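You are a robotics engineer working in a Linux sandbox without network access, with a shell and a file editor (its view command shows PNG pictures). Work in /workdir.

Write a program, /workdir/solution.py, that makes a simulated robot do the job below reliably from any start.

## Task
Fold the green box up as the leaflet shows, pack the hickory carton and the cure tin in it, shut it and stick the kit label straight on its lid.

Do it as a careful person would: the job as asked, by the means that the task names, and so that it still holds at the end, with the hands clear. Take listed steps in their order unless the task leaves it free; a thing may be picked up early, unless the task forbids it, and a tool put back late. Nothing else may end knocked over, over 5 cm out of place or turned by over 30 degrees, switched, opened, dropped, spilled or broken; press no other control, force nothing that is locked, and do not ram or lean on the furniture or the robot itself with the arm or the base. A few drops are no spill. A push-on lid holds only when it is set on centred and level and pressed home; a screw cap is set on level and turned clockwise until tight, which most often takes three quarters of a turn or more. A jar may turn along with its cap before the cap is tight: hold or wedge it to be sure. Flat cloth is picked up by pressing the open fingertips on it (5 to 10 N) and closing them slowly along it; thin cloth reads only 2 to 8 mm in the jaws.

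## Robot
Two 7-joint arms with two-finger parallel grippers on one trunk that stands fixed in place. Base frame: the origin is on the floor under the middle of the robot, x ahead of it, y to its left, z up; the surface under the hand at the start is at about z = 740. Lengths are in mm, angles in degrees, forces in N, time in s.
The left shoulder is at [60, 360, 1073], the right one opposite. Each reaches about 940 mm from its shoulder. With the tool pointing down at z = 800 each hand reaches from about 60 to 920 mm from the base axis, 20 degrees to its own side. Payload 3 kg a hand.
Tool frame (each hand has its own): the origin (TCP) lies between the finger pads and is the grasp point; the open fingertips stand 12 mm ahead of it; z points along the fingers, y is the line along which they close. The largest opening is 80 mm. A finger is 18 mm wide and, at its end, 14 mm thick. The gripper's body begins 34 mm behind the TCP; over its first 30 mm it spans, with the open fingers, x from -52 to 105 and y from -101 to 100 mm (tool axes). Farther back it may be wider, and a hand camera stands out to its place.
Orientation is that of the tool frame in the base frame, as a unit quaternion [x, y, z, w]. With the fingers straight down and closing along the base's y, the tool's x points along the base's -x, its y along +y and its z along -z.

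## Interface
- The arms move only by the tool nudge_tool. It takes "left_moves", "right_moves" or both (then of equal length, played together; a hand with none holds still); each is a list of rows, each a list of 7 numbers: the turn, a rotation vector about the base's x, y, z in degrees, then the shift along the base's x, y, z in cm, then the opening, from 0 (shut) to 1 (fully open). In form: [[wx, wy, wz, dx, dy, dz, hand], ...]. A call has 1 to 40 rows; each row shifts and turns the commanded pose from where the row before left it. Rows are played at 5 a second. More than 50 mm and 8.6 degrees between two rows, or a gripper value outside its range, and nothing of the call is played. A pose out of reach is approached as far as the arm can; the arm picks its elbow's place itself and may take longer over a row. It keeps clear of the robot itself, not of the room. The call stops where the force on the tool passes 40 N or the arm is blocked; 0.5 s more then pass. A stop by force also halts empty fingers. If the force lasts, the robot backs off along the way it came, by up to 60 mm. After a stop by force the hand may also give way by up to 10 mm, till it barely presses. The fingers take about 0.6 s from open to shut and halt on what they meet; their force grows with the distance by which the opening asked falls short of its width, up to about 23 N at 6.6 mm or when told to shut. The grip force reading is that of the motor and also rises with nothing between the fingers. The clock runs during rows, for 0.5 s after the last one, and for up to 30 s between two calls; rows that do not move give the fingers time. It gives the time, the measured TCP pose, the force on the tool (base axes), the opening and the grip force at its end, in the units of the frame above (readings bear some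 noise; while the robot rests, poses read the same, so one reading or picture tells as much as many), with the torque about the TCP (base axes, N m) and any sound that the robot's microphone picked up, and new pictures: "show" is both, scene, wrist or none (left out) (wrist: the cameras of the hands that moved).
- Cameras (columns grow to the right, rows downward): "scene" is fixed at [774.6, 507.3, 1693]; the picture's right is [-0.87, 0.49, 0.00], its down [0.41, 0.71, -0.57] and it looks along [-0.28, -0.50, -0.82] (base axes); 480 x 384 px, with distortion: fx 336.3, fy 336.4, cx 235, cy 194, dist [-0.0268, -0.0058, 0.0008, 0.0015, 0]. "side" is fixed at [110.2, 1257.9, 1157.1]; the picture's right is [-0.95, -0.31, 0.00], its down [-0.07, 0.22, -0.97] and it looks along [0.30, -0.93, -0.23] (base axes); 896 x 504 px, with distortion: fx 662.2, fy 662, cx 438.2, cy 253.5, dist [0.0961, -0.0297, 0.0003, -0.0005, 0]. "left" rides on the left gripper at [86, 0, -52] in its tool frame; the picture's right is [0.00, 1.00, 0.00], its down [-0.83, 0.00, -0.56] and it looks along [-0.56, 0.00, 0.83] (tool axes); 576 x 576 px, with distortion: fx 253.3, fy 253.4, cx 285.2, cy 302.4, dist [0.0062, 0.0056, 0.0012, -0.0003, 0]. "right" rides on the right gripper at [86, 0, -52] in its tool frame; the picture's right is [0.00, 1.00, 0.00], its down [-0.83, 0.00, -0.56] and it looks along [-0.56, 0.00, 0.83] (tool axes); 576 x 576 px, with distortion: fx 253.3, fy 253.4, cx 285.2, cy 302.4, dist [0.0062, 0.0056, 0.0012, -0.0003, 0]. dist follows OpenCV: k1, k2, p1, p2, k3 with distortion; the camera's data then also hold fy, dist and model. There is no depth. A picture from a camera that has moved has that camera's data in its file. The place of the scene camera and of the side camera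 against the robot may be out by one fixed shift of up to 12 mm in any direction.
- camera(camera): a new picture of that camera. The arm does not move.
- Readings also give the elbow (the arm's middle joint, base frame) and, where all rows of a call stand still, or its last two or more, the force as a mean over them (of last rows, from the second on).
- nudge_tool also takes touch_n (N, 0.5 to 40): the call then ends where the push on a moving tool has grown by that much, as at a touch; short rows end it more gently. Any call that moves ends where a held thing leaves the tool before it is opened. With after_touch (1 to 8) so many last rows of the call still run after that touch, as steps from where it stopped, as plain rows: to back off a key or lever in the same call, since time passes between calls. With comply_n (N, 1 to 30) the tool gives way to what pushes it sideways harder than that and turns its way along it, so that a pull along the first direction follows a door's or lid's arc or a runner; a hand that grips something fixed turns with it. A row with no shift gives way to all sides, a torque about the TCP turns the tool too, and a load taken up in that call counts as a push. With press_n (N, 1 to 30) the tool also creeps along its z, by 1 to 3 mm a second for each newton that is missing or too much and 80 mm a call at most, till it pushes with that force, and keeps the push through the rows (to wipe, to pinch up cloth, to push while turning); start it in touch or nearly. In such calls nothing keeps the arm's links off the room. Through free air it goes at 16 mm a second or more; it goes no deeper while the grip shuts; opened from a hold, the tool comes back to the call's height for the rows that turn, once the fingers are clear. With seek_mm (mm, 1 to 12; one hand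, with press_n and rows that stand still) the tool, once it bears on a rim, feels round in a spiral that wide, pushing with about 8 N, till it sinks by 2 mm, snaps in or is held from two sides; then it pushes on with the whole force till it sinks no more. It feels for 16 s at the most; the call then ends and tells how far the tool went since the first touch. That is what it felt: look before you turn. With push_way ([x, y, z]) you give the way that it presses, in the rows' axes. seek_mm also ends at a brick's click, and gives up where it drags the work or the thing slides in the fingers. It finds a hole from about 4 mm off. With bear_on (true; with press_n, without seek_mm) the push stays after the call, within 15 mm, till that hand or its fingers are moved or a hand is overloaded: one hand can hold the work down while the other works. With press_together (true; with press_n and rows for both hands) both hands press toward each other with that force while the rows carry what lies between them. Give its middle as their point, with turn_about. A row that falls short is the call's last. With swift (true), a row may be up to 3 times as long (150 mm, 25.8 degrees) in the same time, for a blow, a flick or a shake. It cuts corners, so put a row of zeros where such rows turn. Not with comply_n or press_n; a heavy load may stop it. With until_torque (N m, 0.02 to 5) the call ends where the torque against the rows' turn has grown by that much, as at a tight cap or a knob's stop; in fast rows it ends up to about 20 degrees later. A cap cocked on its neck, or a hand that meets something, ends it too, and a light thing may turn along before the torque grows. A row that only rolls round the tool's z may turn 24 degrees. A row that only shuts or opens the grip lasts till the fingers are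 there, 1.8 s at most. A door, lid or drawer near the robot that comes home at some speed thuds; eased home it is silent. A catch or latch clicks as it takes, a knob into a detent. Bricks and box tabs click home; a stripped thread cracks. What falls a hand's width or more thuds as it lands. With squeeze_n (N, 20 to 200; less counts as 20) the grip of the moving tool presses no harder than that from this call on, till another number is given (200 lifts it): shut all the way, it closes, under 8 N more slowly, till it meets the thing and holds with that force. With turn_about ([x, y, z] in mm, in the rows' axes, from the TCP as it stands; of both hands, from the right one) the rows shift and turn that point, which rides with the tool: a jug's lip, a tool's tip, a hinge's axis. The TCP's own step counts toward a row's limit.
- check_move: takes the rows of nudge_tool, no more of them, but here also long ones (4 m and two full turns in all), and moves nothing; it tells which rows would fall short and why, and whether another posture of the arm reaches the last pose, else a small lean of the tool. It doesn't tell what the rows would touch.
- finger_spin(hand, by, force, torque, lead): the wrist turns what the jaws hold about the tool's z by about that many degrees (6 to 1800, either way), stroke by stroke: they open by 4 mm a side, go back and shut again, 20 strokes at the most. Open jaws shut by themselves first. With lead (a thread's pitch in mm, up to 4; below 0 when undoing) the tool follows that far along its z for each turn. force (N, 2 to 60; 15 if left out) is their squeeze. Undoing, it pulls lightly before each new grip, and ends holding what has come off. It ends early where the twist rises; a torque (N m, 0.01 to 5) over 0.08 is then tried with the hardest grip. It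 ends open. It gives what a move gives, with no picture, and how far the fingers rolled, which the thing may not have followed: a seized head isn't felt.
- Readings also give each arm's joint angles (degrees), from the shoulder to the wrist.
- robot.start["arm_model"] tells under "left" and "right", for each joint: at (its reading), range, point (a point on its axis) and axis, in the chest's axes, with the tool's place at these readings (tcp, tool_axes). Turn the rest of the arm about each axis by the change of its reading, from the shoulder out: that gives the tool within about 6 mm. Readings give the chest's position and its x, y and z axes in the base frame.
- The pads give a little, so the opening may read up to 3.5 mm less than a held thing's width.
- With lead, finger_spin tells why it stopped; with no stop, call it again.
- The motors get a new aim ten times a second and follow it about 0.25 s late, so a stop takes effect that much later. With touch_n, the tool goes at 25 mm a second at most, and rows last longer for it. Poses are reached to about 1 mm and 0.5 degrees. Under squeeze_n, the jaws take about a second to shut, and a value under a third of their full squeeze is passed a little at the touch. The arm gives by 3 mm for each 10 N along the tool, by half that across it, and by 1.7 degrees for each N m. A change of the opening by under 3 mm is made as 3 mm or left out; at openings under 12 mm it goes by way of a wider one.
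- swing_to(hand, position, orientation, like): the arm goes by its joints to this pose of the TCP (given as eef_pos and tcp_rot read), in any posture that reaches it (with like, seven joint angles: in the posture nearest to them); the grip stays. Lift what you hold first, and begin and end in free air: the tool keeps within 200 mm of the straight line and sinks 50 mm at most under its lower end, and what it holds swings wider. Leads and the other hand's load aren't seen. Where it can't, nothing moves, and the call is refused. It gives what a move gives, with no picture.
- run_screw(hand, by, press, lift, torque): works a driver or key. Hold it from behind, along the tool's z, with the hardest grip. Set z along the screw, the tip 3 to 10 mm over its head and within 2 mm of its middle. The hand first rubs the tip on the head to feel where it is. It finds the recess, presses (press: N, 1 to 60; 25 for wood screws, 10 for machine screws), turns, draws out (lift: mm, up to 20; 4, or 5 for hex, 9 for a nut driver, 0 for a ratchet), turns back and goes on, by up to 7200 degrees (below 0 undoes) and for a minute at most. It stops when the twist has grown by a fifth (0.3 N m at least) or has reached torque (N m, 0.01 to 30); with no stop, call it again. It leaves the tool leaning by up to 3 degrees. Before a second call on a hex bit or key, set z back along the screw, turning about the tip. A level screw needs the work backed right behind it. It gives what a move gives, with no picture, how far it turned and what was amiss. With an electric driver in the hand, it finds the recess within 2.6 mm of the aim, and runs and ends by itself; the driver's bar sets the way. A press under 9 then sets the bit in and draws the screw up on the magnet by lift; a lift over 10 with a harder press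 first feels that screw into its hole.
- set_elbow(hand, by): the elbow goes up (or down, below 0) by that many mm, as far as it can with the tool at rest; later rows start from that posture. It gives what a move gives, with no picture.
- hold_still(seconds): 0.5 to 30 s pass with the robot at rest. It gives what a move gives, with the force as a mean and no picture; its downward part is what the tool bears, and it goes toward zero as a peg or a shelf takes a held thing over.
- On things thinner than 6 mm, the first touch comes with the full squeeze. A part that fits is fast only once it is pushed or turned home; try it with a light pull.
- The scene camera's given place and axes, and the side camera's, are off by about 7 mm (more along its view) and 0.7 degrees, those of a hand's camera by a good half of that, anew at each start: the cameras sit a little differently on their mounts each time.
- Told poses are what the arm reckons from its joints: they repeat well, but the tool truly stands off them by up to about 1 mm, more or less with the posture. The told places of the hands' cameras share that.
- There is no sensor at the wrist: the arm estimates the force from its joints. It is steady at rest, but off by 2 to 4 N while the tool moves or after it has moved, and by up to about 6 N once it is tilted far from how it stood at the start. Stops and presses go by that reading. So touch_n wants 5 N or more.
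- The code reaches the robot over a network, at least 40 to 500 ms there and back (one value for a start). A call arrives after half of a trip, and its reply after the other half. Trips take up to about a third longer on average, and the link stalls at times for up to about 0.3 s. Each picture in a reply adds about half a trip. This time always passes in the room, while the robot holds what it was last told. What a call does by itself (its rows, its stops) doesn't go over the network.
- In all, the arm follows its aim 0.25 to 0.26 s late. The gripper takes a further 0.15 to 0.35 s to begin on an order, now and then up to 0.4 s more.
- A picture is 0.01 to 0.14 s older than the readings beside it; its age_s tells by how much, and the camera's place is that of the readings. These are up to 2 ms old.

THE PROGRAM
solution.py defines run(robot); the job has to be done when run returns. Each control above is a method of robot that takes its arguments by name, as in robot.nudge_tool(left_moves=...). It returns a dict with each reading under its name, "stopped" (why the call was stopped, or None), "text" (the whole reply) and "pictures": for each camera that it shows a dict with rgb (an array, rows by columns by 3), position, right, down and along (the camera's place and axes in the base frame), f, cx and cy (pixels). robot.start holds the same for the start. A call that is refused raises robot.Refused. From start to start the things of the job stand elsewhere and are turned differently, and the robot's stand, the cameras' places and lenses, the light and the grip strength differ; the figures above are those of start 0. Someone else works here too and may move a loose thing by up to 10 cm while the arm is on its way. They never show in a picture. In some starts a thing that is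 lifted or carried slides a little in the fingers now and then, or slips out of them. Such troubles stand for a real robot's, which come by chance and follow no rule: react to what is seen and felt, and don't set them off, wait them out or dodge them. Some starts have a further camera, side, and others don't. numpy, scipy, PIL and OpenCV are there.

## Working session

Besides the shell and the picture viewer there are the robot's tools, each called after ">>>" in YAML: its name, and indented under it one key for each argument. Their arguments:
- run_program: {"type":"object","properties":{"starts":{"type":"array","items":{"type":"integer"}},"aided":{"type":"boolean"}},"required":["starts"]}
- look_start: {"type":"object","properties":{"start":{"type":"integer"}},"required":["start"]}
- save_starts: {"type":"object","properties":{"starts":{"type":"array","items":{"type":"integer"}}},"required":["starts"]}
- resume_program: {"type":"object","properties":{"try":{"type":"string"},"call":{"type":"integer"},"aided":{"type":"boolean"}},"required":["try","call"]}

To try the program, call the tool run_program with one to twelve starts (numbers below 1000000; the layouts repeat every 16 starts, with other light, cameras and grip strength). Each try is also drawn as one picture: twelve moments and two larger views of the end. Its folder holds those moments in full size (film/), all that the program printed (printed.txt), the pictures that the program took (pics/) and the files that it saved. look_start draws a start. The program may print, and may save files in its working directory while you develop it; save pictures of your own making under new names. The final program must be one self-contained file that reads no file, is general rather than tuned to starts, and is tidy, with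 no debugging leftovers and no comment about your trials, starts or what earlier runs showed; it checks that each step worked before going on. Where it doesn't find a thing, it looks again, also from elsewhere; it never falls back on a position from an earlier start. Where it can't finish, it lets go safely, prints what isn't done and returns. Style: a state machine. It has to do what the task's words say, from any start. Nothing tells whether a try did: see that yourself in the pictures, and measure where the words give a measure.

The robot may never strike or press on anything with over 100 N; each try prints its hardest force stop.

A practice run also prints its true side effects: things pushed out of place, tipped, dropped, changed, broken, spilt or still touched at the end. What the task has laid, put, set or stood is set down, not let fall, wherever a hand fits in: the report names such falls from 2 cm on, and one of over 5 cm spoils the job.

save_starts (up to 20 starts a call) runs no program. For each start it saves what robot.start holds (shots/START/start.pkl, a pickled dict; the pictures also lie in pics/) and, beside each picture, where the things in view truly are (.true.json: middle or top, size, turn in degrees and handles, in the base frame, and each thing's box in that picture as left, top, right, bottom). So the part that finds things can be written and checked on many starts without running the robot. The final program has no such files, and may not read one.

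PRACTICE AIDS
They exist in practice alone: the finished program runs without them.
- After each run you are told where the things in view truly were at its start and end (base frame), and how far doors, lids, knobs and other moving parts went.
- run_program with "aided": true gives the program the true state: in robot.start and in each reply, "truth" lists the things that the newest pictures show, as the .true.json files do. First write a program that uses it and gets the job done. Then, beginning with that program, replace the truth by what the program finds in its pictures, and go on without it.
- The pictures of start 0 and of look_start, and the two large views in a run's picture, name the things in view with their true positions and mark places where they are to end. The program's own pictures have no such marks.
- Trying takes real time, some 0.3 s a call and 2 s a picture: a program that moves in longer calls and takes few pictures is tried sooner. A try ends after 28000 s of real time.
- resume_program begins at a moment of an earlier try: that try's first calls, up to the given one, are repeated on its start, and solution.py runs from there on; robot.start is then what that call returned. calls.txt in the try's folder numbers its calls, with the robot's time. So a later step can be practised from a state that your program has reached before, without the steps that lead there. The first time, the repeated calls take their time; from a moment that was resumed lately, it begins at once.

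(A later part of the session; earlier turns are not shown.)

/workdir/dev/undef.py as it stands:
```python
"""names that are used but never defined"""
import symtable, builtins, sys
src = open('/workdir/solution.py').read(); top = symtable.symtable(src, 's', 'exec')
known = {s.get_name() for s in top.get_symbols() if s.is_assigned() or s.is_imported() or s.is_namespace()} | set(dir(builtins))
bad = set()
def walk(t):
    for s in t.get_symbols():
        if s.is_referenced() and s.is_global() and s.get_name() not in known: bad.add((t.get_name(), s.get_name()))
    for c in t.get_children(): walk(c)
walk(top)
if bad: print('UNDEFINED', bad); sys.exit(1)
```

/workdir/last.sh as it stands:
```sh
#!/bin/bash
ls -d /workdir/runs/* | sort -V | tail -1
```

```bash
cd /workdir; ls; wc -l src/*.py dev/*.py; cat mk.sh; cat lg.sh
```

```text
__pycache__
dev
last.sh
lg.sh
mk.sh
pics
runs
shots
solution.py
src
start0
tmp
   220 src/a_core.py
   205 src/b_model.py
   404 src/c_vision.py
   135 src/d_plan.py
   395 src/e_folds.py
   433 src/f_job.py
    96 dev/dbg.py
    59 dev/dry.py
    18 dev/e1.py
    25 dev/e10.py
    15 dev/e11.py
    18 dev/e12.py
    16 dev/e13.py
    15 dev/e14.py
    16 dev/e15.py
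     8 dev/e16.py
    13 dev/e17.py
    15 dev/e18.py
    17 dev/e2.py
    24 dev/e3.py
    22 dev/e4.py
     6 dev/e5.py
    17 dev/e6.py
    16 dev/e7.py
    19 dev/e8.py
    15 dev/e9.py
     4 dev/k2.py
   111 dev/kin.py
   118 dev/lib.py
    19 dev/mont.py
    24 dev/off.py
    20 dev/rect.py
    98 dev/s1.py
    88 dev/s2.py
    95 dev/s3.py
    11 dev/s4.py
    29 dev/stub.py
    14 dev/truth.py
    11 dev/undef.py
    14 dev/x.py
     6 dev/x1.py
    10 dev/x2.py
    15 dev/x_check.py
    13 dev/x_lay.py
     6 dev/x_shut.py
     9 dev/x_survey.py
  2957 total
#!/bin/bash
# mk.sh [CHEAT=1] [STOP_AT=name] [FIRST=name] [MAX_TROUBLE=n] [BLOB=path] [X=extra.py]
cd /workdir; CHEAT=0; STOP_AT=; FIRST=; MAX_TROUBLE=99; BLOB=/dev/null; X=/dev/null
for a in "$@"; do eval "$a"; done
{ cat src/*.py; echo; echo "CHEAT=$CHEAT; STOP_AT='$STOP_AT'; FIRST='$FIRST'; MAX_TROUBLE=$MAX_TROUBLE; BLOB='$(cat $BLOB)'"; cat $X dev/dbg.py; } > solution.py
python3 -m py_compile solution.py && python3 dev/undef.py && echo built
#!/bin/bash
# lg.sh [dir-or-start] [from to]: without a range, only the main lines
R=$(/workdir/last.sh); if [ -n "$1" ] && [ "$1" != . ]; then R=$(ls -d /workdir/runs/*start$1 /workdir/runs/*start$1_* /workdir/runs/$1* 2>/dev/null | sort -V | tail -1); fi; echo $R
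if [ -n "$2" ]; then awk -v a=$2 -v b=$3 '/^  #/{n=substr($1,2)+0} n>=a && n<=b' $R/log.txt | sed -E 's/ \(the readings are from after.*measured one//' | cut -c1-${W:-210}
else grep -E '^[^ ]|^  [^#]|STOP|\|\|' $R/log.txt | grep -vE '^ITEM.*err\[-?[0-2]\.. -?[0-2]\.. -?[0-2]\..\]' | sed -E 's/ \(the readings are from after.*measured one//; s/ cpu[0-9.]+//' | awk '/^STATE/{printf "%s%s ", $2, $3; next} {print}' | cut -c1-${W:-210}; fi
grep -v '^$' $R/printed.txt | tail -5
```

```bash
cd /workdir; cat src/a_core.py src/b_model.py
```

```text
"""Fold a roll-end mailer box, pack it, shut it and label it with two arms.

Lengths are in mm and angles in degrees. Heights count from the table top. The box frame has its
origin in the middle of the floor, u to the right, v toward the lid and z up.
"""
from collections import Counter, namedtuple
from itertools import product

import cv2
import numpy as np
from scipy import ndimage
from scipy.spatial.transform import Rotation

TABLE_Z = 740.0
LEFT, RIGHT = -1, 1
SIDES = (LEFT, RIGHT)
HAND = {LEFT: "left", RIGHT: "right"}
X, Y, Z = np.eye(3)


class Trouble(Exception):
    """A step did not go as planned; it may be tried again."""


# ---------------------------------------------------------------- geometry

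def vec(*values):
    return np.array(values, float)


def sin(angle):
    return np.sin(np.radians(angle))


def cos(angle):
    return np.cos(np.radians(angle))


def wrap(angle, period=360):
    return (angle + period / 2) % period - period / 2


def unit(v):
    return v / np.maximum(np.linalg.norm(v, axis=-1, keepdims=True), 1e-9)


def rot(axis, angle):
    return Rotation.from_rotvec(axis * angle, degrees=True)


def placed(pose, points):
    """Points of the frame pose = (x, y, yaw) in table coordinates."""
    return rot(Z, pose[2]).apply(points) + vec(pose[0], pose[1], 0)


def local(pose, points):
    """Table points in the frame pose = (x, y, yaw)."""
    return rot(Z, -pose[2]).apply(points - vec(pose[0], pose[1], 0))


def upright(heading):
    """Fingers straight down, the hand camera standing out toward heading (0 is +x or +u)."""
    return rot(Z, heading) * rot(X, 180)


TABLE = vec(0, 0, 0)
OUTWARD = upright(0)       # right hand: camera away from the box, jaws along v
FORWARD = upright(-90)     # camera before the box, jaws along u

# A waypoint: the middle of the fingertips, the tool's turn and the jaw gap. None keeps the last.
Way = namedtuple("Way", "tip turn gap", defaults=(None, None, None))
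STILL = Way()


def way(tip, turn, gap=None, spot=(0, 0, 0)):
    """The waypoint that puts spot (tool axes, from the middle of the fingertips) at tip."""
    return Way(vec(*tip) - turn.apply(spot), turn, gap)


def jaws(gap):
    return Way(gap=gap)


def moved(w, *shift):
    return w._replace(tip=w.tip + vec(*shift))


def drawn_back(w, distance):
    return w._replace(tip=w.tip - w.turn.apply(Z) * distance)


def swung(w, pivot, axis, angle):
    turn = rot(axis, angle)
    return Way(pivot + turn.apply(w.tip - pivot), turn * w.turn, w.gap)


def mirrored(side, w):
    """Waypoints are written for the right side of the box; this gives them for either side."""
    if side == RIGHT or w.tip is None:
        return w
    turn = np.diag([-1, 1, 1]) @ w.turn.as_matrix() @ np.diag([1, -1, 1])
    return Way(w.tip * vec(-1, 1, 1), Rotation.from_matrix(turn), w.gap)


# ---------------------------------------------------------------- arms

class Arms:
    """Both arms, moved through waypoints that are given in self.frame."""

    TIP = 12.0  # the fingertips stand this far ahead of the tool's origin
    UPPER_ARM_ROLL = 28.0

    def __init__(self, robot):
        self.robot = robot
        self.reading = robot.start
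        self.frame = TABLE
        self.asked_gap = {side: min(80.0, self.gap(side)) for side in SIDES}
        self.aim = dict.fromkeys(SIDES)
        self.clicks = 0

    def gap(self, side):
        return self.reading[HAND[side] + "_finger_gap"]

    def force(self, side):
        return rot(Z, -self.frame[2]).apply(self.reading[HAND[side] + "_force"])

    def on_table(self, side):
        turn = Rotation.from_quat(self.reading[HAND[side] + "_tcp_rot"])
        tip = vec(*self.reading[HAND[side] + "_eef_pos"]) + turn.apply(Z) * self.TIP - Z * TABLE_Z
        return Way(tip, turn, self.gap(side))

    def at(self, side):
        """Where the hand is, as a waypoint."""
        tip, turn, _ = self.on_table(side)
        return Way(local(self.frame, tip), rot(Z, -self.frame[2]) * turn)

    def _rows(self, paths, step, angle, loaded):
        """Rows for each hand, and the waypoint in table coordinates at which each ends."""
        now = {}
        for side in paths:
            start = self.aim[side] if loaded and self.aim[side] else self.on_table(side)
            now[side] = start._replace(gap=self.asked_gap[side])
        rows = {side: [] for side in paths}
        for index in range(max(map(len, paths.values()))):
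            legs, count = {}, 1
            for side, path in paths.items():
                w, old = path[min(index, len(path) - 1)], now[side]
                new = now[side] = Way(
                    old.tip if w.tip is None else placed(self.frame, w.tip),
                    old.turn if w.turn is None else rot(Z, self.frame[2]) * w.turn,
                    old.gap if w.gap is None else float(np.clip(w.gap, 0, 80)))
                shift = new.tip - old.tip - (new.turn.apply(Z) - old.turn.apply(Z)) * self.TIP
                twist = (new.turn * old.turn.inv()).as_rotvec(degrees=True)
                legs[side] = np.r_[twist, shift / 10]
                count = max(count, int(np.ceil(max(np.linalg.norm(shift) / step,
                                                   np.linalg.norm(twist) / angle))))
            for side, leg in legs.items():
                rows[side] += [[*map(float, leg / count), now[side].gap / 80]] * count
        return rows, now

    def both(self, paths, step=30, angle=7, loaded=False, giving=False, **options):
        """Play {side: waypoints} together. Gives True where the move ended at an asked touch.

        A loaded hand goes on from its last aim, not from where the load has pushed it. What is
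        giving may collapse in the jaws, which ends the move early but is no trouble.
        """
        rows, ends = self._rows(paths, step, angle, loaded)
        total = len(next(iter(rows.values())))
        self.aim.update(dict.fromkeys(paths))
        for first in range(0, total, 40):
            part = {HAND[side] + "_moves": r[first:first + 40] for side, r in rows.items()}
            extra = {k: v for k, v in options.items() if k != "show" or first + 40 >= total}
            try:
                self.reading = self.robot.nudge_tool(**part, **extra)
            except self.robot.Refused as refusal:
                raise Trouble(f"move refused: {refusal}") from refusal
            for side in paths:
                self.asked_gap[side] = 80 * part[HAND[side] + "_moves"][-1][6]
            self.clicks += self.reading["text"].count("click")
            stopped = self.reading["stopped"]
            if stopped and ("as much as was asked" in stopped or giving and "left the tool" in stopped):
                return True
            if stopped or "out of reach" in self.reading["text"]:
                raise Trouble(stopped or "out of reach")
        if "press_n" not in options:
            self.aim.update(ends)
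        return False

    def one(self, side, path, **options):
        return self.both({side: path}, **options)

    def sided(self, side, path, **options):
        """Play a path that is written for the right hand with either hand, mirrored."""
        return self.one(side, [mirrored(side, w) for w in path], **options)

    def press(self, side, force, rows=4, path=(), **options):
        self.one(side, [*path] + [STILL] * rows, press_n=force, push_way=[0, 0, -1], **options)

    def spread_elbow(self, side):
        """From high over the table, go out to where the upper arm leans ahead, and turn the elbow outward."""
        hand = HAND[side]
        angles = vec(*self.reading[hand + "_joint angles"])
        change = self.UPPER_ARM_ROLL - angles[2]
        if abs(change) > 12 or angles[1] < 3:
            x, y, z = self.reading[hand + "_eef_pos"]
            like = angles + vec(-change, 10 - angles[1], change, 0, 0, 0, 0)
            try:
                self.reading = self.robot.swing_to(hand=hand, position=[max(x, 620.0), y, z],
                                                   orientation=self.reading[hand + "_tcp_rot"], like=like.tolist())
            except self.robot.Refused:
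                return
            self.aim[side] = None

    def can_reach(self, side, path):
        rows, _ = self._rows({side: path}, 1000, 90, False)
        try:
            reply = self.robot.check_move(**{HAND[side] + "_moves": rows[side]})
        except self.robot.Refused:
            return False
        return "every row is in reach" in reply["text"]


# ---------------------------------------------------------------- the box

CARD = 3.0
HALF_U, HALF_V = 108.2, 66.6   # the floor's creases
WALL_U = 105.0                 # the ears' creases, and the middle of a rolled side wall
WALL_HEIGHT = 65.0
LID_U, LID_LENGTH = 97.0, 129.4

# name: parent, a point on the crease, the way from the crease into the panel, outline when flat
MIDDLE_PANELS = {
    "floor": (None, (0, 0), (0, 1), [(108.2, -66.6), (108.2, 66.6)]),
    "front": ("floor", (0, -66.6), (0, -1), [(105, -131.6), (105, -66.6)]),
    "back": ("floor", (0, 66.6), (0, 1), [(105, 66.6), (105, 131.6)]),
    "lid": ("back", (0, 131.6), (0, 1), [(97, 131.6), (97, 261)]),
    "tuck": ("lid", (0, 261), (0, 1), [(92, 261), (92, 303), (85, 314.5), (73, 319.8)]),
}
SIDE_PANELS = {
    "outer": ("floor", (108.2, 0), (1, 0), [(108.2, -67.5), (173.3, -67.5), (173.3, 67.5), (108.2, 67.5)]),
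    "rim": ("outer", (173.3, 0), (1, 0), [(173.3, -63), (180.1, -63), (180.1, 63), (173.3, 63)]),
    "inner": ("rim", (180.1, 0), (1, 0), [(180.1, -63), (243, -60.4), (243, 60.4), (180.1, 63)]),
    "front ear": ("front", (105, 0), (1, 0), [(105, -129.3), (142, -126.6), (167, -113.5), (167, -70), (105, -70)]),
    "back ear": ("back", (105, 0), (1, 0), [(105, 70), (167, 70), (167, 113.5), (142, 126.6), (105, 129.3)]),
    "wing": ("lid", (97, 0), (1, 0), [(97, 133.5), (113, 139), (130, 153), (153, 189), (153, 235), (97, 254.7)]),
}


class Panel:
    """A convex piece of the blank, with points along its outline."""

    def __init__(self, parent, crease, outward, outline):
        self.parent = parent
        self.pivot = vec(*crease, CARD / 2)
        self.axis = np.cross(vec(*outward, 0), Z)
        self.corners = np.array([(u, v, CARD / 2) for u, v in outline])
        self.rim, self.rim_out, self.normals = outline_points(self.corners)
        self.rim_along = np.cross(Z, self.rim_out)
        self.offsets = np.sum(self.normals * self.corners, axis=1)


def outline_points(corners, spacing=7):
    """Points along a level anticlockwise outline, their outward normals, and the sides' normals."""
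    sides = np.roll(corners, -1, axis=0) - corners
    normals = unit(np.cross(sides, Z))
    points, outs = [], []
    for corner, side, normal in zip(corners, sides, normals):
        count = max(1, int(np.linalg.norm(side) / spacing))
        points += [corner + side * (k + 0.5) / count for k in range(count)]
        outs += [normal] * count
    return np.array(points), np.array(outs), normals


def build_panels():
    def flipped(outline):
        return [(-u, v) for u, v in reversed(outline)]

    panels = {name: Panel(parent, crease, outward, half + flipped(half))
              for name, (parent, crease, outward, half) in MIDDLE_PANELS.items()}
    for side in SIDES:
        for name, (parent, (u, v), _, outline) in SIDE_PANELS.items():
            panels[name, side] = Panel(parent if parent in MIDDLE_PANELS else (parent, side), (side * u, v),
                                       (side, 0), outline if side == RIGHT else flipped(outline))
    return panels


PANELS = build_panels()
SLOT = {name: 3 + k for k, name in enumerate(list(PANELS)[1:])}
RIM_OWNER = np.concatenate([np.full(len(panel.rim), SLOT.get(name, 0)) for name, panel in PANELS.items()])
LARGE_CREASES = ["front", "back", "lid", "tuck", ("outer", LEFT), ("outer", RIGHT)]


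def fold_matrix(axis, angle):
    cross = np.array([[0, -axis[2], axis[1]], [axis[2], 0, -axis[0]], [-axis[1], axis[0], 0]])
    return np.eye(3) + sin(angle) * cross + (1 - cos(angle)) * cross @ cross


class Box:
    """The box as a vector: x, y, yaw and the fold angle of each crease."""

    def __init__(self, state):
        self.state = np.array(state, float)

    @classmethod
    def flat(cls, pose):
        return cls(np.r_[pose, np.zeros(len(SLOT))])

    @property
    def pose(self):
        return self.state[:3]

    def __getitem__(self, crease):
        return self.state[SLOT[crease]]

    def __setitem__(self, crease, angle):
        self.state[SLOT[crease]] = angle

    def frames(self):
        """For each panel, the turn and shift that take it from the flat blank to its place."""
        frames = {}
        for name, panel in PANELS.items():
            if panel.parent is None:
                frames[name] = fold_matrix(Z, self.state[2]), vec(*self.state[:2], 0)
            else:
                turn, shift = frames[panel.parent]
                fold = fold_matrix(panel.axis, self[name])
                frames[name] = turn @ fold, shift + turn @ (panel.pivot - fold @ panel.pivot)
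        return frames

    @property
    def lid_slope(self):
        """The lid's angle over the table: 0 when flat behind the box, 180 when shut."""
        return self["back"] + self["lid"]

    def hulls(self):
        return [PANELS[name].corners @ turn.T + shift for name, (turn, shift) in self.frames().items()]

    def rims(self, eye):
        """Outline points of the faces that are turned to the eye, their normals and tangents."""
        points, outs, tangents = [], [], []
        for name, (turn, shift) in self.frames().items():
            panel = PANELS[name]
            facing = np.clip((eye - shift) @ turn[:, 2] / 20, -1, 1)
            points.append(panel.rim @ turn.T + shift + turn[:, 2] * facing * CARD / 2)
            outs.append(panel.rim_out @ turn.T)
            tangents.append(panel.rim_along @ turn.T)
        return np.vstack(points), np.vstack(outs), np.vstack(tangents)

    def contrast(self, view, points, outs, tangents):
        """The image to search, the points with no card behind them, and those with card far behind."""
        distance = np.linalg.norm(points - view.eye, axis=1)
        across = unit(np.cross(points - view.eye, tangents))
        across *= (np.sign(np.sum(across * outs, axis=1)) * np.maximum(distance / 100, 4))[:, None]
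        shows = self.depth(view.eye, unit(points - outs - view.eye)) > distance - 5
        beyond = self.depth(view.eye, unit(points + across - view.eye))
        return view.greenness, shows & np.isinf(beyond), shows & (beyond > distance + 10)

    def depth(self, eye, rays):
        """How far each ray goes before it meets the card."""
        nearest = np.full(len(rays), np.inf)
        for name, (turn, shift) in self.frames().items():
            panel = PANELS[name]
            origin, along = (eye - shift) @ turn, rays @ turn
            slope = np.where(np.abs(along[:, 2]) < 1e-6, 1e-6, along[:, 2])
            for face in (0, CARD):
                reach = (face - origin[2]) / slope
                spots = origin + along * reach[:, None]
                inside = (spots @ panel.normals.T < panel.offsets + 1.3).all(axis=1)
                nearest = np.where(inside & (reach > 0), np.minimum(nearest, reach), nearest)
        return nearest


# ---------------------------------------------------------------- the other things

def block(xs, ys, zs):
    return np.array([(x, y, z) for x in xs for y in ys for z in zs], float)


def slab(length, width, bottom, top):
    return block((-length / 2, length / 2), (-width / 2, width / 2), (bottom, top))


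def is_pink(view):
    red, green, blue = np.moveaxis(view.rgb, 2, 0)
    return (red - green > 4 + 0.07 * red) & (blue - green > -0.25 * (red - green)) & (green > 0.4 * red)


def is_orange(view):
    red, green, blue = np.moveaxis(view.rgb, 2, 0)
    return (red - blue > 6 + 0.3 * red) & (np.abs((red + blue) / 2 - green) < 0.25 * (red - blue))


Item = namedtuple("Item", "name size colour")
CARTON = Item("hickory carton", (110, 52, 21), is_orange)
TIN = Item("cure tin", (90, 54, 21), is_pink)
ITEMS = (CARTON, TIN)

# How an item lies: its pose, and its length, width and height that way up.
Lie = namedtuple("Lie", "pose size")

LABEL_WIDTH, LABEL_LENGTH = 76.0, 114.0
FEEDER_HEIGHT = 75.0
FEEDER = block((-60, 60), (-33, 85), (0, FEEDER_HEIGHT))  # in the label's frame; the label juts out toward -y


class Label:
    """The label lying level: x, y, yaw and height. Its long side runs along its own y."""

    RIM, OUTS, _ = outline_points(block((-1, 1), (-1, 1), [0])[[0, 2, 3, 1]] * vec(LABEL_WIDTH, LABEL_LENGTH, 0) / 2, 4)

    def __init__(self, pose, height):
        self.state = np.r_[pose, height]

    @property
    def pose(self):
        return self.state[:3]

    def rims(self, _eye):
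        outs = rot(Z, self.state[2]).apply(self.OUTS)
        return placed(self.pose, self.RIM) + Z * self.state[3], outs, np.cross(Z, outs)

    def contrast(self, view, points, outs, _tangents):
        beside = view.sample(view.light, view.project(points + 7 * outs)[None])[0]
        dark = beside < 0.6 * view.table_light
        return view.light, dark, np.zeros_like(dark)
```

```bash
cd /workdir; cat src/c_vision.py
```

```text
# ---------------------------------------------------------------- pictures

def hand_hulls(gap):
    """Convex parts of a hand, in tool axes from the middle of the fingertips."""
    hulls = [block((-31, 31), (-101, 101), (-112, -45)), block((-52, -31), (-17, 17), (-112, -54)),
             block((-50, 50), (-50, 50), (-290, -112)), block((80, 106), (-14, 14), (-80, -50)),
             block((31, 86), (-7, 7), (-100, -75))]
    for side in (-1, 1):
        inner = side * gap / 2
        hulls.append(block((-9, 9), (inner, inner + side * 14), (-20, 0)))
        hulls.append(np.vstack([block((-9, 9), (inner, inner + side * 15), [-18]),
                                block((-11, 11), (inner, inner + side * 28), [-46])]))
    return hulls


class View:
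    """One picture of a hand camera. mount is that camera's turn and shift from its told place."""

    def __init__(self, arms, side, mount):
        shot = arms.reading["pictures"][HAND[side]]
        self.side, self.mount = side, mount
        self.told_eye = vec(*shot["position"]) - Z * TABLE_Z
        self.told_axes = np.array([shot["right"], shot["down"], shot["along"]]).T
        self.focal = vec(shot["f"], shot.get("fy", shot["f"]))
        self.centre = vec(shot["cx"], shot["cy"])
        self.distortion = shot.get("dist", [0] * 5)
        rgb = cv2.GaussianBlur(np.asarray(shot["rgb"], np.float32), (0, 0), 0.7)
        self.size = rgb.shape[:2]
        self.hidden = self._robot_mask(arms)
        self.rgb, self.table_light = self._balanced(rgb)
        red, green, blue = np.moveaxis(self.rgb, 2, 0)
        self.light = self.rgb.mean(axis=2)
        self.greenness = green - (red + blue) / 2
        self.green = (green - np.maximum(red, blue) > 3 + 0.12 * green) & ~self.hidden

    def _robot_mask(self, arms):
        hulls = []
        for side in SIDES:
            tip, turn, gap = arms.on_table(side)
            parts = [turn.apply(hull) + tip for hull in hand_hulls(gap)]
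            if side == self.side:
                hulls += parts[-4:]
            else:
                wrist, elbow = tip - turn.apply(Z) * 230, vec(*arms.reading[HAND[side] + "_elbow"]) - Z * TABLE_Z
                cube = block(*[(-65, 65)] * 3)
                hulls += parts + [cube + spot for spot in np.linspace(wrist, elbow, 6)]
        mask = cv2.dilate(self.paint(hulls), np.ones((15, 15), np.uint8)) > 0
        mask[int(self.centre[1] + 0.8 * self.focal[1]):] = True
        return mask

    def _balanced(self, rgb):
        """The picture with its colour cast taken out, so that the table is grey, and how light that is."""
        pixels = rgb[::4, ::4][~self.hidden[::4, ::4]]
        top = pixels.max(axis=1)
        grey = pixels[(np.ptp(pixels, axis=1) < 0.2 * top) & (top > 60) & (top < 245)]
        if len(grey) < 200:
            return rgb, 200.0
        cast = np.median(grey / grey.mean(axis=1, keepdims=True), axis=0).astype(np.float32)
        return rgb / cast, float(np.percentile(grey.mean(axis=1), 60))

    @property
    def eye(self):
        return self.told_eye + self.told_axes @ self.mount[3:]

    def project(self, points, limit=1.9):
        """Pixels of table points; those too far off the axis give NaN."""
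        axes = self.told_axes @ Rotation.from_rotvec(self.mount[:3], degrees=True).as_matrix()
        seen = (points - self.eye) @ axes
        x, y = np.moveaxis(seen[..., :2] / np.maximum(seen[..., 2:], 1e-3), -1, 0)
        square = np.minimum(x * x + y * y, 4.0)
        k1, k2, p1, p2, k3 = self.distortion
        gain = 1 + square * (k1 + square * (k2 + square * k3))
        gain = np.where((seen[..., 2] > 5) & (np.hypot(x, y) < limit), gain, np.nan)
        bent = np.stack([x * gain + 2 * p1 * x * y + p2 * (square + 2 * x * x),
                         y * gain + 2 * p2 * x * y + p1 * (square + 2 * y * y)], axis=-1)
        return bent * self.focal + self.centre

    def outline(self, points, outs, tangents):
        """Pixels of outline points, and the outline's outward normals in the picture."""
        pixels = self.project(points)
        normals = unit(self.project(points + tangents) - pixels)[:, ::-1] * vec(1, -1)
        return pixels, normals * np.sign(np.sum(normals * (self.project(points + outs) - pixels), axis=1))[:, None]

    def paint(self, hulls, shrink=1):
        """A mask of convex bodies, at 1/shrink of the picture's size."""
        mask = np.zeros((self.size[0] // shrink, self.size[1] // shrink), np.uint8)
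        pixels = (self.project(np.vstack(hulls), limit=8) + 0.5) / shrink - 0.5
        for part in np.split(pixels, np.cumsum([len(hull) for hull in hulls])[:-1]):
            part = part[np.isfinite(part[:, 0])]
            if len(part) > 2:
                cv2.fillConvexPoly(mask, cv2.convexHull((part * 16).astype(np.int32)), 1, shift=4)
        return mask

    def sample(self, image, pixels):
        """Values of an image at pixels; NaN outside the picture and behind the robot."""
        spots = np.nan_to_num(pixels, nan=-9).astype(np.float32)
        known = np.where(self.hidden, np.nan, image).astype(np.float32)
        return cv2.remap(known, spots, None, cv2.INTER_LINEAR, borderValue=np.nan)


class Plan:
    """A grid over the table, on which pictures are laid out as seen from above."""

    CELL = 4.0
    xs, ys = np.arange(100, 1100, CELL), np.arange(-800, 900, CELL)

    @classmethod
    def layers(cls, views, feature, height):
        grid = np.stack(np.meshgrid(cls.xs, cls.ys, [height], indexing="ij"), axis=-1)[:, :, 0]
        return np.array([view.sample(feature(view), view.project(grid)) for view in views])

    @classmethod
    def votes(cls, views, feature, height):
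        """From -1 where no view shows the feature to 1 where all do; 0 where none sees the spot."""
        layers = 2 * cls.layers(views, feature, height) - 1
        return (np.nansum(layers, axis=0) / np.maximum(np.isfinite(layers).sum(axis=0), 1)).astype(np.float32)

    @classmethod
    def stencil(cls, hulls, yaw, radius):
        size = int(radius / cls.CELL)
        mask = np.zeros((2 * size + 1, 2 * size + 1), np.uint8)
        for hull in hulls:
            cells = rot(Z, yaw).apply(hull)[:, 1::-1] / cls.CELL + size
            cv2.fillConvexPoly(mask, cv2.convexHull((cells * 16).astype(np.int32)), 1, shift=4)
        return mask.astype(np.float32)

    @classmethod
    def cover(cls, hulls):
        """The cells under convex bodies."""
        mask = np.zeros((len(cls.xs), len(cls.ys)), np.uint8)
        for hull in hulls:
            cells = (hull[:, 1::-1] - (cls.ys[0], cls.xs[0])) / cls.CELL
            cv2.fillConvexPoly(mask, cv2.convexHull((cells * 16).astype(np.int32)), 1, shift=4)
        return mask > 0

    @classmethod
    def best_pose(cls, score, yaws):
        """The pose with the highest value among the maps score(yaw), and that value."""
        best = (-np.inf, None)
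        for yaw in yaws:
            values = score(yaw)
            i, j = np.unravel_index(np.argmax(values), values.shape)
            if values[i, j] > best[0]:
                best = (values[i, j], vec(cls.xs[i], cls.ys[j], yaw))
        return best[::-1]


def correlate(image, stencil):
    return cv2.filter2D(image, -1, stencil, borderType=cv2.BORDER_CONSTANT)


# ---------------------------------------------------------------- fitting shapes to pictures

def edge_offsets(view, image, pixels, normals, reach, falling):
    """How far out along each normal the best edge lies, and how steep it is.

    Where falling is set, only a fall of the image's value toward the outside counts.
    """
    steps = np.arange(-reach - 1, reach + 1.1, 0.5)
    line = pixels[:, None] + normals[:, None] * steps[:, None]
    beside = normals[:, None, ::-1] * vec(1.5, -1.5)
    profile = np.mean([view.sample(image, line + k * beside) for k in (-1, 0, 1)], axis=0)
    fall = (profile[:, :-2] - profile[:, 2:])
    fall = np.where(falling[:, None], fall, np.abs(fall))
    seen = np.isfinite(fall).all(axis=1)
    fall = np.nan_to_num(fall)
    peak = 1 + np.argmax((fall * (1 - 0.5 * (steps[1:-1] / reach) ** 2))[:, 1:-1], axis=1)
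    before, top, after = (fall[np.arange(len(fall)), peak + k] for k in (-1, 0, 1))
    fine = np.clip((after - before) / np.maximum(2 * (2 * top - before - after), 1e-3), -1, 1)
    return steps[peak + 1] + 0.5 * fine, np.where(seen, top, np.nan)


def find_edges(shape, view, reach):
    """Match the shape's outline to a view: chosen points, their normals, targets and weights."""
    points, outs, tangents = shape.rims(view.eye)
    pixels, normals = view.outline(points, outs, tangents)
    image, clear, faint = shape.contrast(view, points, outs, tangents)
    chosen = np.flatnonzero((clear | faint) & np.isfinite(normals[:, 0]))
    if len(chosen) == 0:
        return chosen, np.zeros((0, 2)), np.zeros((0, 2)), np.zeros(0)
    pixels, normals, clear = pixels[chosen], normals[chosen], clear[chosen]
    offsets, steepness = edge_offsets(view, image, pixels, normals, reach, clear)
    weights = np.clip(steepness / 3 - 0.5, 0, 1) * np.where(clear, 1, 0.4)
    seen = np.isfinite(weights)
    return chosen[seen], normals[seen], (pixels + normals * offsets[:, None])[seen], weights[seen]


def fit_edges(shape, views, spread, reaches=(8, 5, 3, 3), mounts=()):
    """Move the shape's outline onto the edges in the views; spread is how unsure its state is.

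    The camera mounts that are given are fitted along. Returns the share of edge points that agree.
    """
    free = np.flatnonzero(spread)
    knobs = [(shape.state, k) for k in free] + [(mount, k) for mount in mounts for k in range(6)]
    doubt = np.r_[spread[free], np.tile([0.5, 0.5, 0.5, 4, 4, 4], len(mounts))]
    prior = np.r_[shape.state[free], np.zeros(6 * len(mounts))]

    def misses(matches):
        return np.concatenate([np.sum(normals * (view.project(shape.rims(view.eye)[0][chosen]) - targets), axis=1)
                               for view, (chosen, normals, targets, _) in zip(views, matches)])

    for reach in reaches:
        matches = [find_edges(shape, view, reach) for view in views]
        weights = np.concatenate([match[3] for match in matches])
        miss = np.nan_to_num(misses(matches))
        if len(miss) < 12:
            return 0.0
        slopes = []
        for values, k in knobs:
            values[k] += 0.1
            slopes.append(np.nan_to_num(misses(matches) - miss) / 0.1)
            values[k] -= 0.1
        slopes, change = np.array(slopes).T, np.zeros(len(knobs))
        drift = prior - [values[k] for values, k in knobs]
        for scale in np.geomspace(reach / 2, max(0.7, reach / 6), 6):
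            trust = weights / (1 + ((miss + slopes @ change) / scale) ** 2) ** 2
            change = np.linalg.solve(slopes.T @ (slopes * trust[:, None]) + np.diag(4 / doubt ** 2),
                                     4 * drift / doubt ** 2 - slopes.T @ (trust * miss))
        for (values, k), delta in zip(knobs, change):
            values[k] += delta
    return float(np.mean((np.abs(miss + slopes @ change) < 1.5) & (weights > 0.1)))


def mismatch_with(views, feature, shrink=3):
    """A function that tells how badly convex bodies cover a feature: 0 is best, 1 is worst."""
    def small(mask):
        return cv2.resize(mask.astype(np.float32), None, fx=1 / shrink, fy=1 / shrink, interpolation=cv2.INTER_AREA)

    wanted = [(small(feature(view) & ~view.hidden), small(~view.hidden)) for view in views]

    def mismatch(hulls):
        shared = either = 1e-6
        for view, (mask, known) in zip(views, wanted):
            painted = view.paint(hulls, shrink) * known
            shared += np.minimum(painted, mask).sum()
            either += np.maximum(painted, mask).sum()
        return 1 - shared / either

    return mismatch


def descend(cost, state, steps, rounds=4):
    """Lower cost() by changing state in place, one entry at a time, in steps that shrink."""
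    best = cost()
    for scale in 0.5 ** np.arange(rounds):
        for _ in range(4):
            before = best
            for k in np.flatnonzero(steps):
                for step in (steps[k] * scale, -steps[k] * scale):
                    while True:
                        state[k] += step
                        value = cost()
                        if value > best - 1e-5:
                            state[k] -= step
                            break
                        best = value
            if best == before:
                break
    return best


def find_blank(views):
    """The flat blank, searched for all over the table; None if it is not there."""
    votes = Plan.votes(views, lambda view: view.green, CARD)
    hulls = Box.flat(TABLE).hulls()
    pose, score = Plan.best_pose(lambda yaw: correlate(votes, Plan.stencil(hulls, yaw, 340)), range(-180, 180, 4))
    return Box.flat(pose) if score > 0.5 * Plan.stencil(hulls, 0, 340).sum() else None


def edge_support(box, views, crease):
    """How much steeper the pictures are along a panel's outline than beside it."""
    total = 0.0
    for view in views:
        points, outs, tangents = box.rims(view.eye)
        own = RIM_OWNER == SLOT[crease]
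        points, outs, tangents = points[own], outs[own], tangents[own]
        image, clear, faint = box.contrast(view, points, outs, tangents)
        pixels, normals = view.outline(points, outs, tangents)
        shows = (clear | faint) & np.isfinite(normals[:, 0])
        if shows.any():
            steepness = edge_offsets(view, image, pixels[shows], normals[shows], 1, clear[shows])[1]
            total += np.nansum(np.clip(steepness / 5, 0, 1) - 0.5)
    return total


def follow_box(box, views, worked=()):
    """Bring the box up to date from the views; the creases in worked may stand at any angle.

    Returns the share of its outline that the pictures confirm.
    """
    mismatch = mismatch_with(views, lambda view: view.green)
    spread = np.r_[10, 10, 5, np.full(len(SLOT), 5.0)]

    def cost():
        return mismatch(box.hulls())

    def scan(crease, step):
        costs = {}
        for angle in np.arange(-36 * (crease[0] == "front ear"), 111, step):
            box[crease] = angle
            costs[angle] = cost() - 5e-4 * edge_support(box, views, crease) * (step < 5)
        box[crease] = min(costs, key=costs.get)

    def settle():
        descend(cost, box.state, (16, 16, 6), 3)
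        for crease in worked:
            scan(crease, 6)
        descend(cost, box.state, np.r_[4, 4, 2, [4.0 * (crease in LARGE_CREASES) for crease in SLOT]], 2)
        fit_edges(box, views, spread, (6, 4))
        for crease in worked:
            if crease not in LARGE_CREASES:
                scan(crease, 3)
        return fit_edges(box, views, spread, (4, 3, 3))

    expected = box.state.copy()
    agreement = settle()
    if agreement < 0.6:
        near = box.state.copy()
        box.state[:] = expected
        costs = {}
        for offset in block(range(-120, 121, 40), range(-120, 121, 40), range(-45, 46, 15)):
            box.state[:3] = expected[:3] + offset
            costs[tuple(box.pose)] = cost()
        box.state[:3] = min(costs, key=costs.get)
        wider = settle()
        if wider > agreement:
            return wider
        box.state[:] = near
    return agreement


def is_bare_table(view):
    slope = np.hypot(*np.gradient(np.log(cv2.GaussianBlur(view.light, (0, 0), 1.2) + 10)))
    smooth = cv2.dilate(slope, np.ones((3, 3), np.uint8)) < 0.035
    return smooth & (np.ptp(view.rgb, axis=2) < 6 + 0.1 * view.light) & (view.light > 0.42 * view.table_light)


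def find_table_edge(views):
    """The x of the table's near edge."""
    votes = Plan.votes(views, lambda view: is_bare_table(view) | view.green, 0)
    profile = votes[:, np.abs(Plan.ys - 100) < 450].mean(axis=1)
    rise = np.convolve(profile, np.r_[np.ones(12), -np.ones(12)], "same")
    return float(Plan.xs[12 + np.argmax(rise[12:len(rise) // 2])]) - Plan.CELL


def find_label(views, edge):
    """The label on its dark feeder; None if it is not there."""
    def stencil(yaw):
        label = Plan.stencil([slab(LABEL_WIDTH - 8, LABEL_LENGTH - 8, 0, 0)], yaw, 120)
        rest = Plan.stencil([FEEDER], yaw, 120) * (1 - Plan.stencil([slab(LABEL_WIDTH, LABEL_LENGTH, 0, 0)], yaw, 120))
        return (rest / rest.sum() - label / label.sum()) / 2

    votes = Plan.votes(views, lambda view: (view.light < 0.6 * view.table_light) & ~view.green, FEEDER_HEIGHT)
    votes[Plan.xs < edge] = -1
    pose, score = Plan.best_pose(lambda yaw: correlate(votes, stencil(yaw)), range(-180, 180, 5))
    if score < 0.6:
        return None
    label = Label(pose, FEEDER_HEIGHT)
    return label if fit_edges(label, views, vec(8, 8, 5, 2), (6, 4, 3, 3)) > 0.6 else None


def find_item(item, views, edge, base=0.0):
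    """How the item lies on the table, flat or on its side; None if it is not seen."""
    def stencil(size, yaw):
        top = Plan.stencil([slab(size[0], size[1], 0, 0)], yaw, 110)
        ring = Plan.stencil([slab(size[0] + 44, size[1] + 44, 0, 0)], yaw, 110) - top
        return (top / top.sum() - ring / ring.sum()) / 2

    length, width, height = item.size
    found = []
    for size in ((length, width, height), (length, height, width)):
        votes = Plan.votes(views, item.colour, base + size[2])
        votes[Plan.xs < edge] = -1
        pose, score = Plan.best_pose(lambda yaw: correlate(votes, stencil(size, yaw)), range(-90, 90, 10))
        if score < 0.45:
            continue
        near = [placed(pose, slab(size[0] + 50, size[1] + 50, base, base + 60))]
        mismatch = mismatch_with(views, lambda view: solid(item.colour(view)) & (view.paint(near) > 0), 1)
        shape = slab(size[0], size[1], base, base + size[2])
        found.append((descend(lambda: mismatch([placed(pose, shape)]), pose, (3, 3, 4), 3), Lie(pose, size)))
    worst, lie = min(found, key=lambda entry: entry[0], default=(1, None))
    return lie if worst < 0.4 else None


def solid(mask):
    """The mask with the print on a thing filled in."""
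    return ndimage.binary_fill_holes(cv2.morphologyEx(mask.astype(np.uint8), cv2.MORPH_CLOSE, np.ones((5, 5), np.uint8)))


class Room:
    """How far each spot is from the nearest thing that stands up from the table, or from what was not seen."""

    def __init__(self, views, edge, low_things, tall_things):
        bare = (np.nan_to_num(Plan.layers(views, is_bare_table, 0)) > 0.9).any(axis=0)
        bare |= ndimage.binary_dilation(Plan.cover(low_things), iterations=5)
        bare[Plan.xs < edge + 20] = True
        taken = ndimage.binary_opening(~bare, np.ones((2, 2))) | Plan.cover(tall_things)
        self.distance = (ndimage.distance_transform_edt(~taken) - ndimage.distance_transform_edt(taken)) * Plan.CELL

    def clearance(self, points):
        cells = (points[..., :2] - (Plan.xs[0], Plan.ys[0])) / Plan.CELL
        return ndimage.map_coordinates(self.distance, np.moveaxis(cells, -1, 0), order=1, mode="nearest")
```

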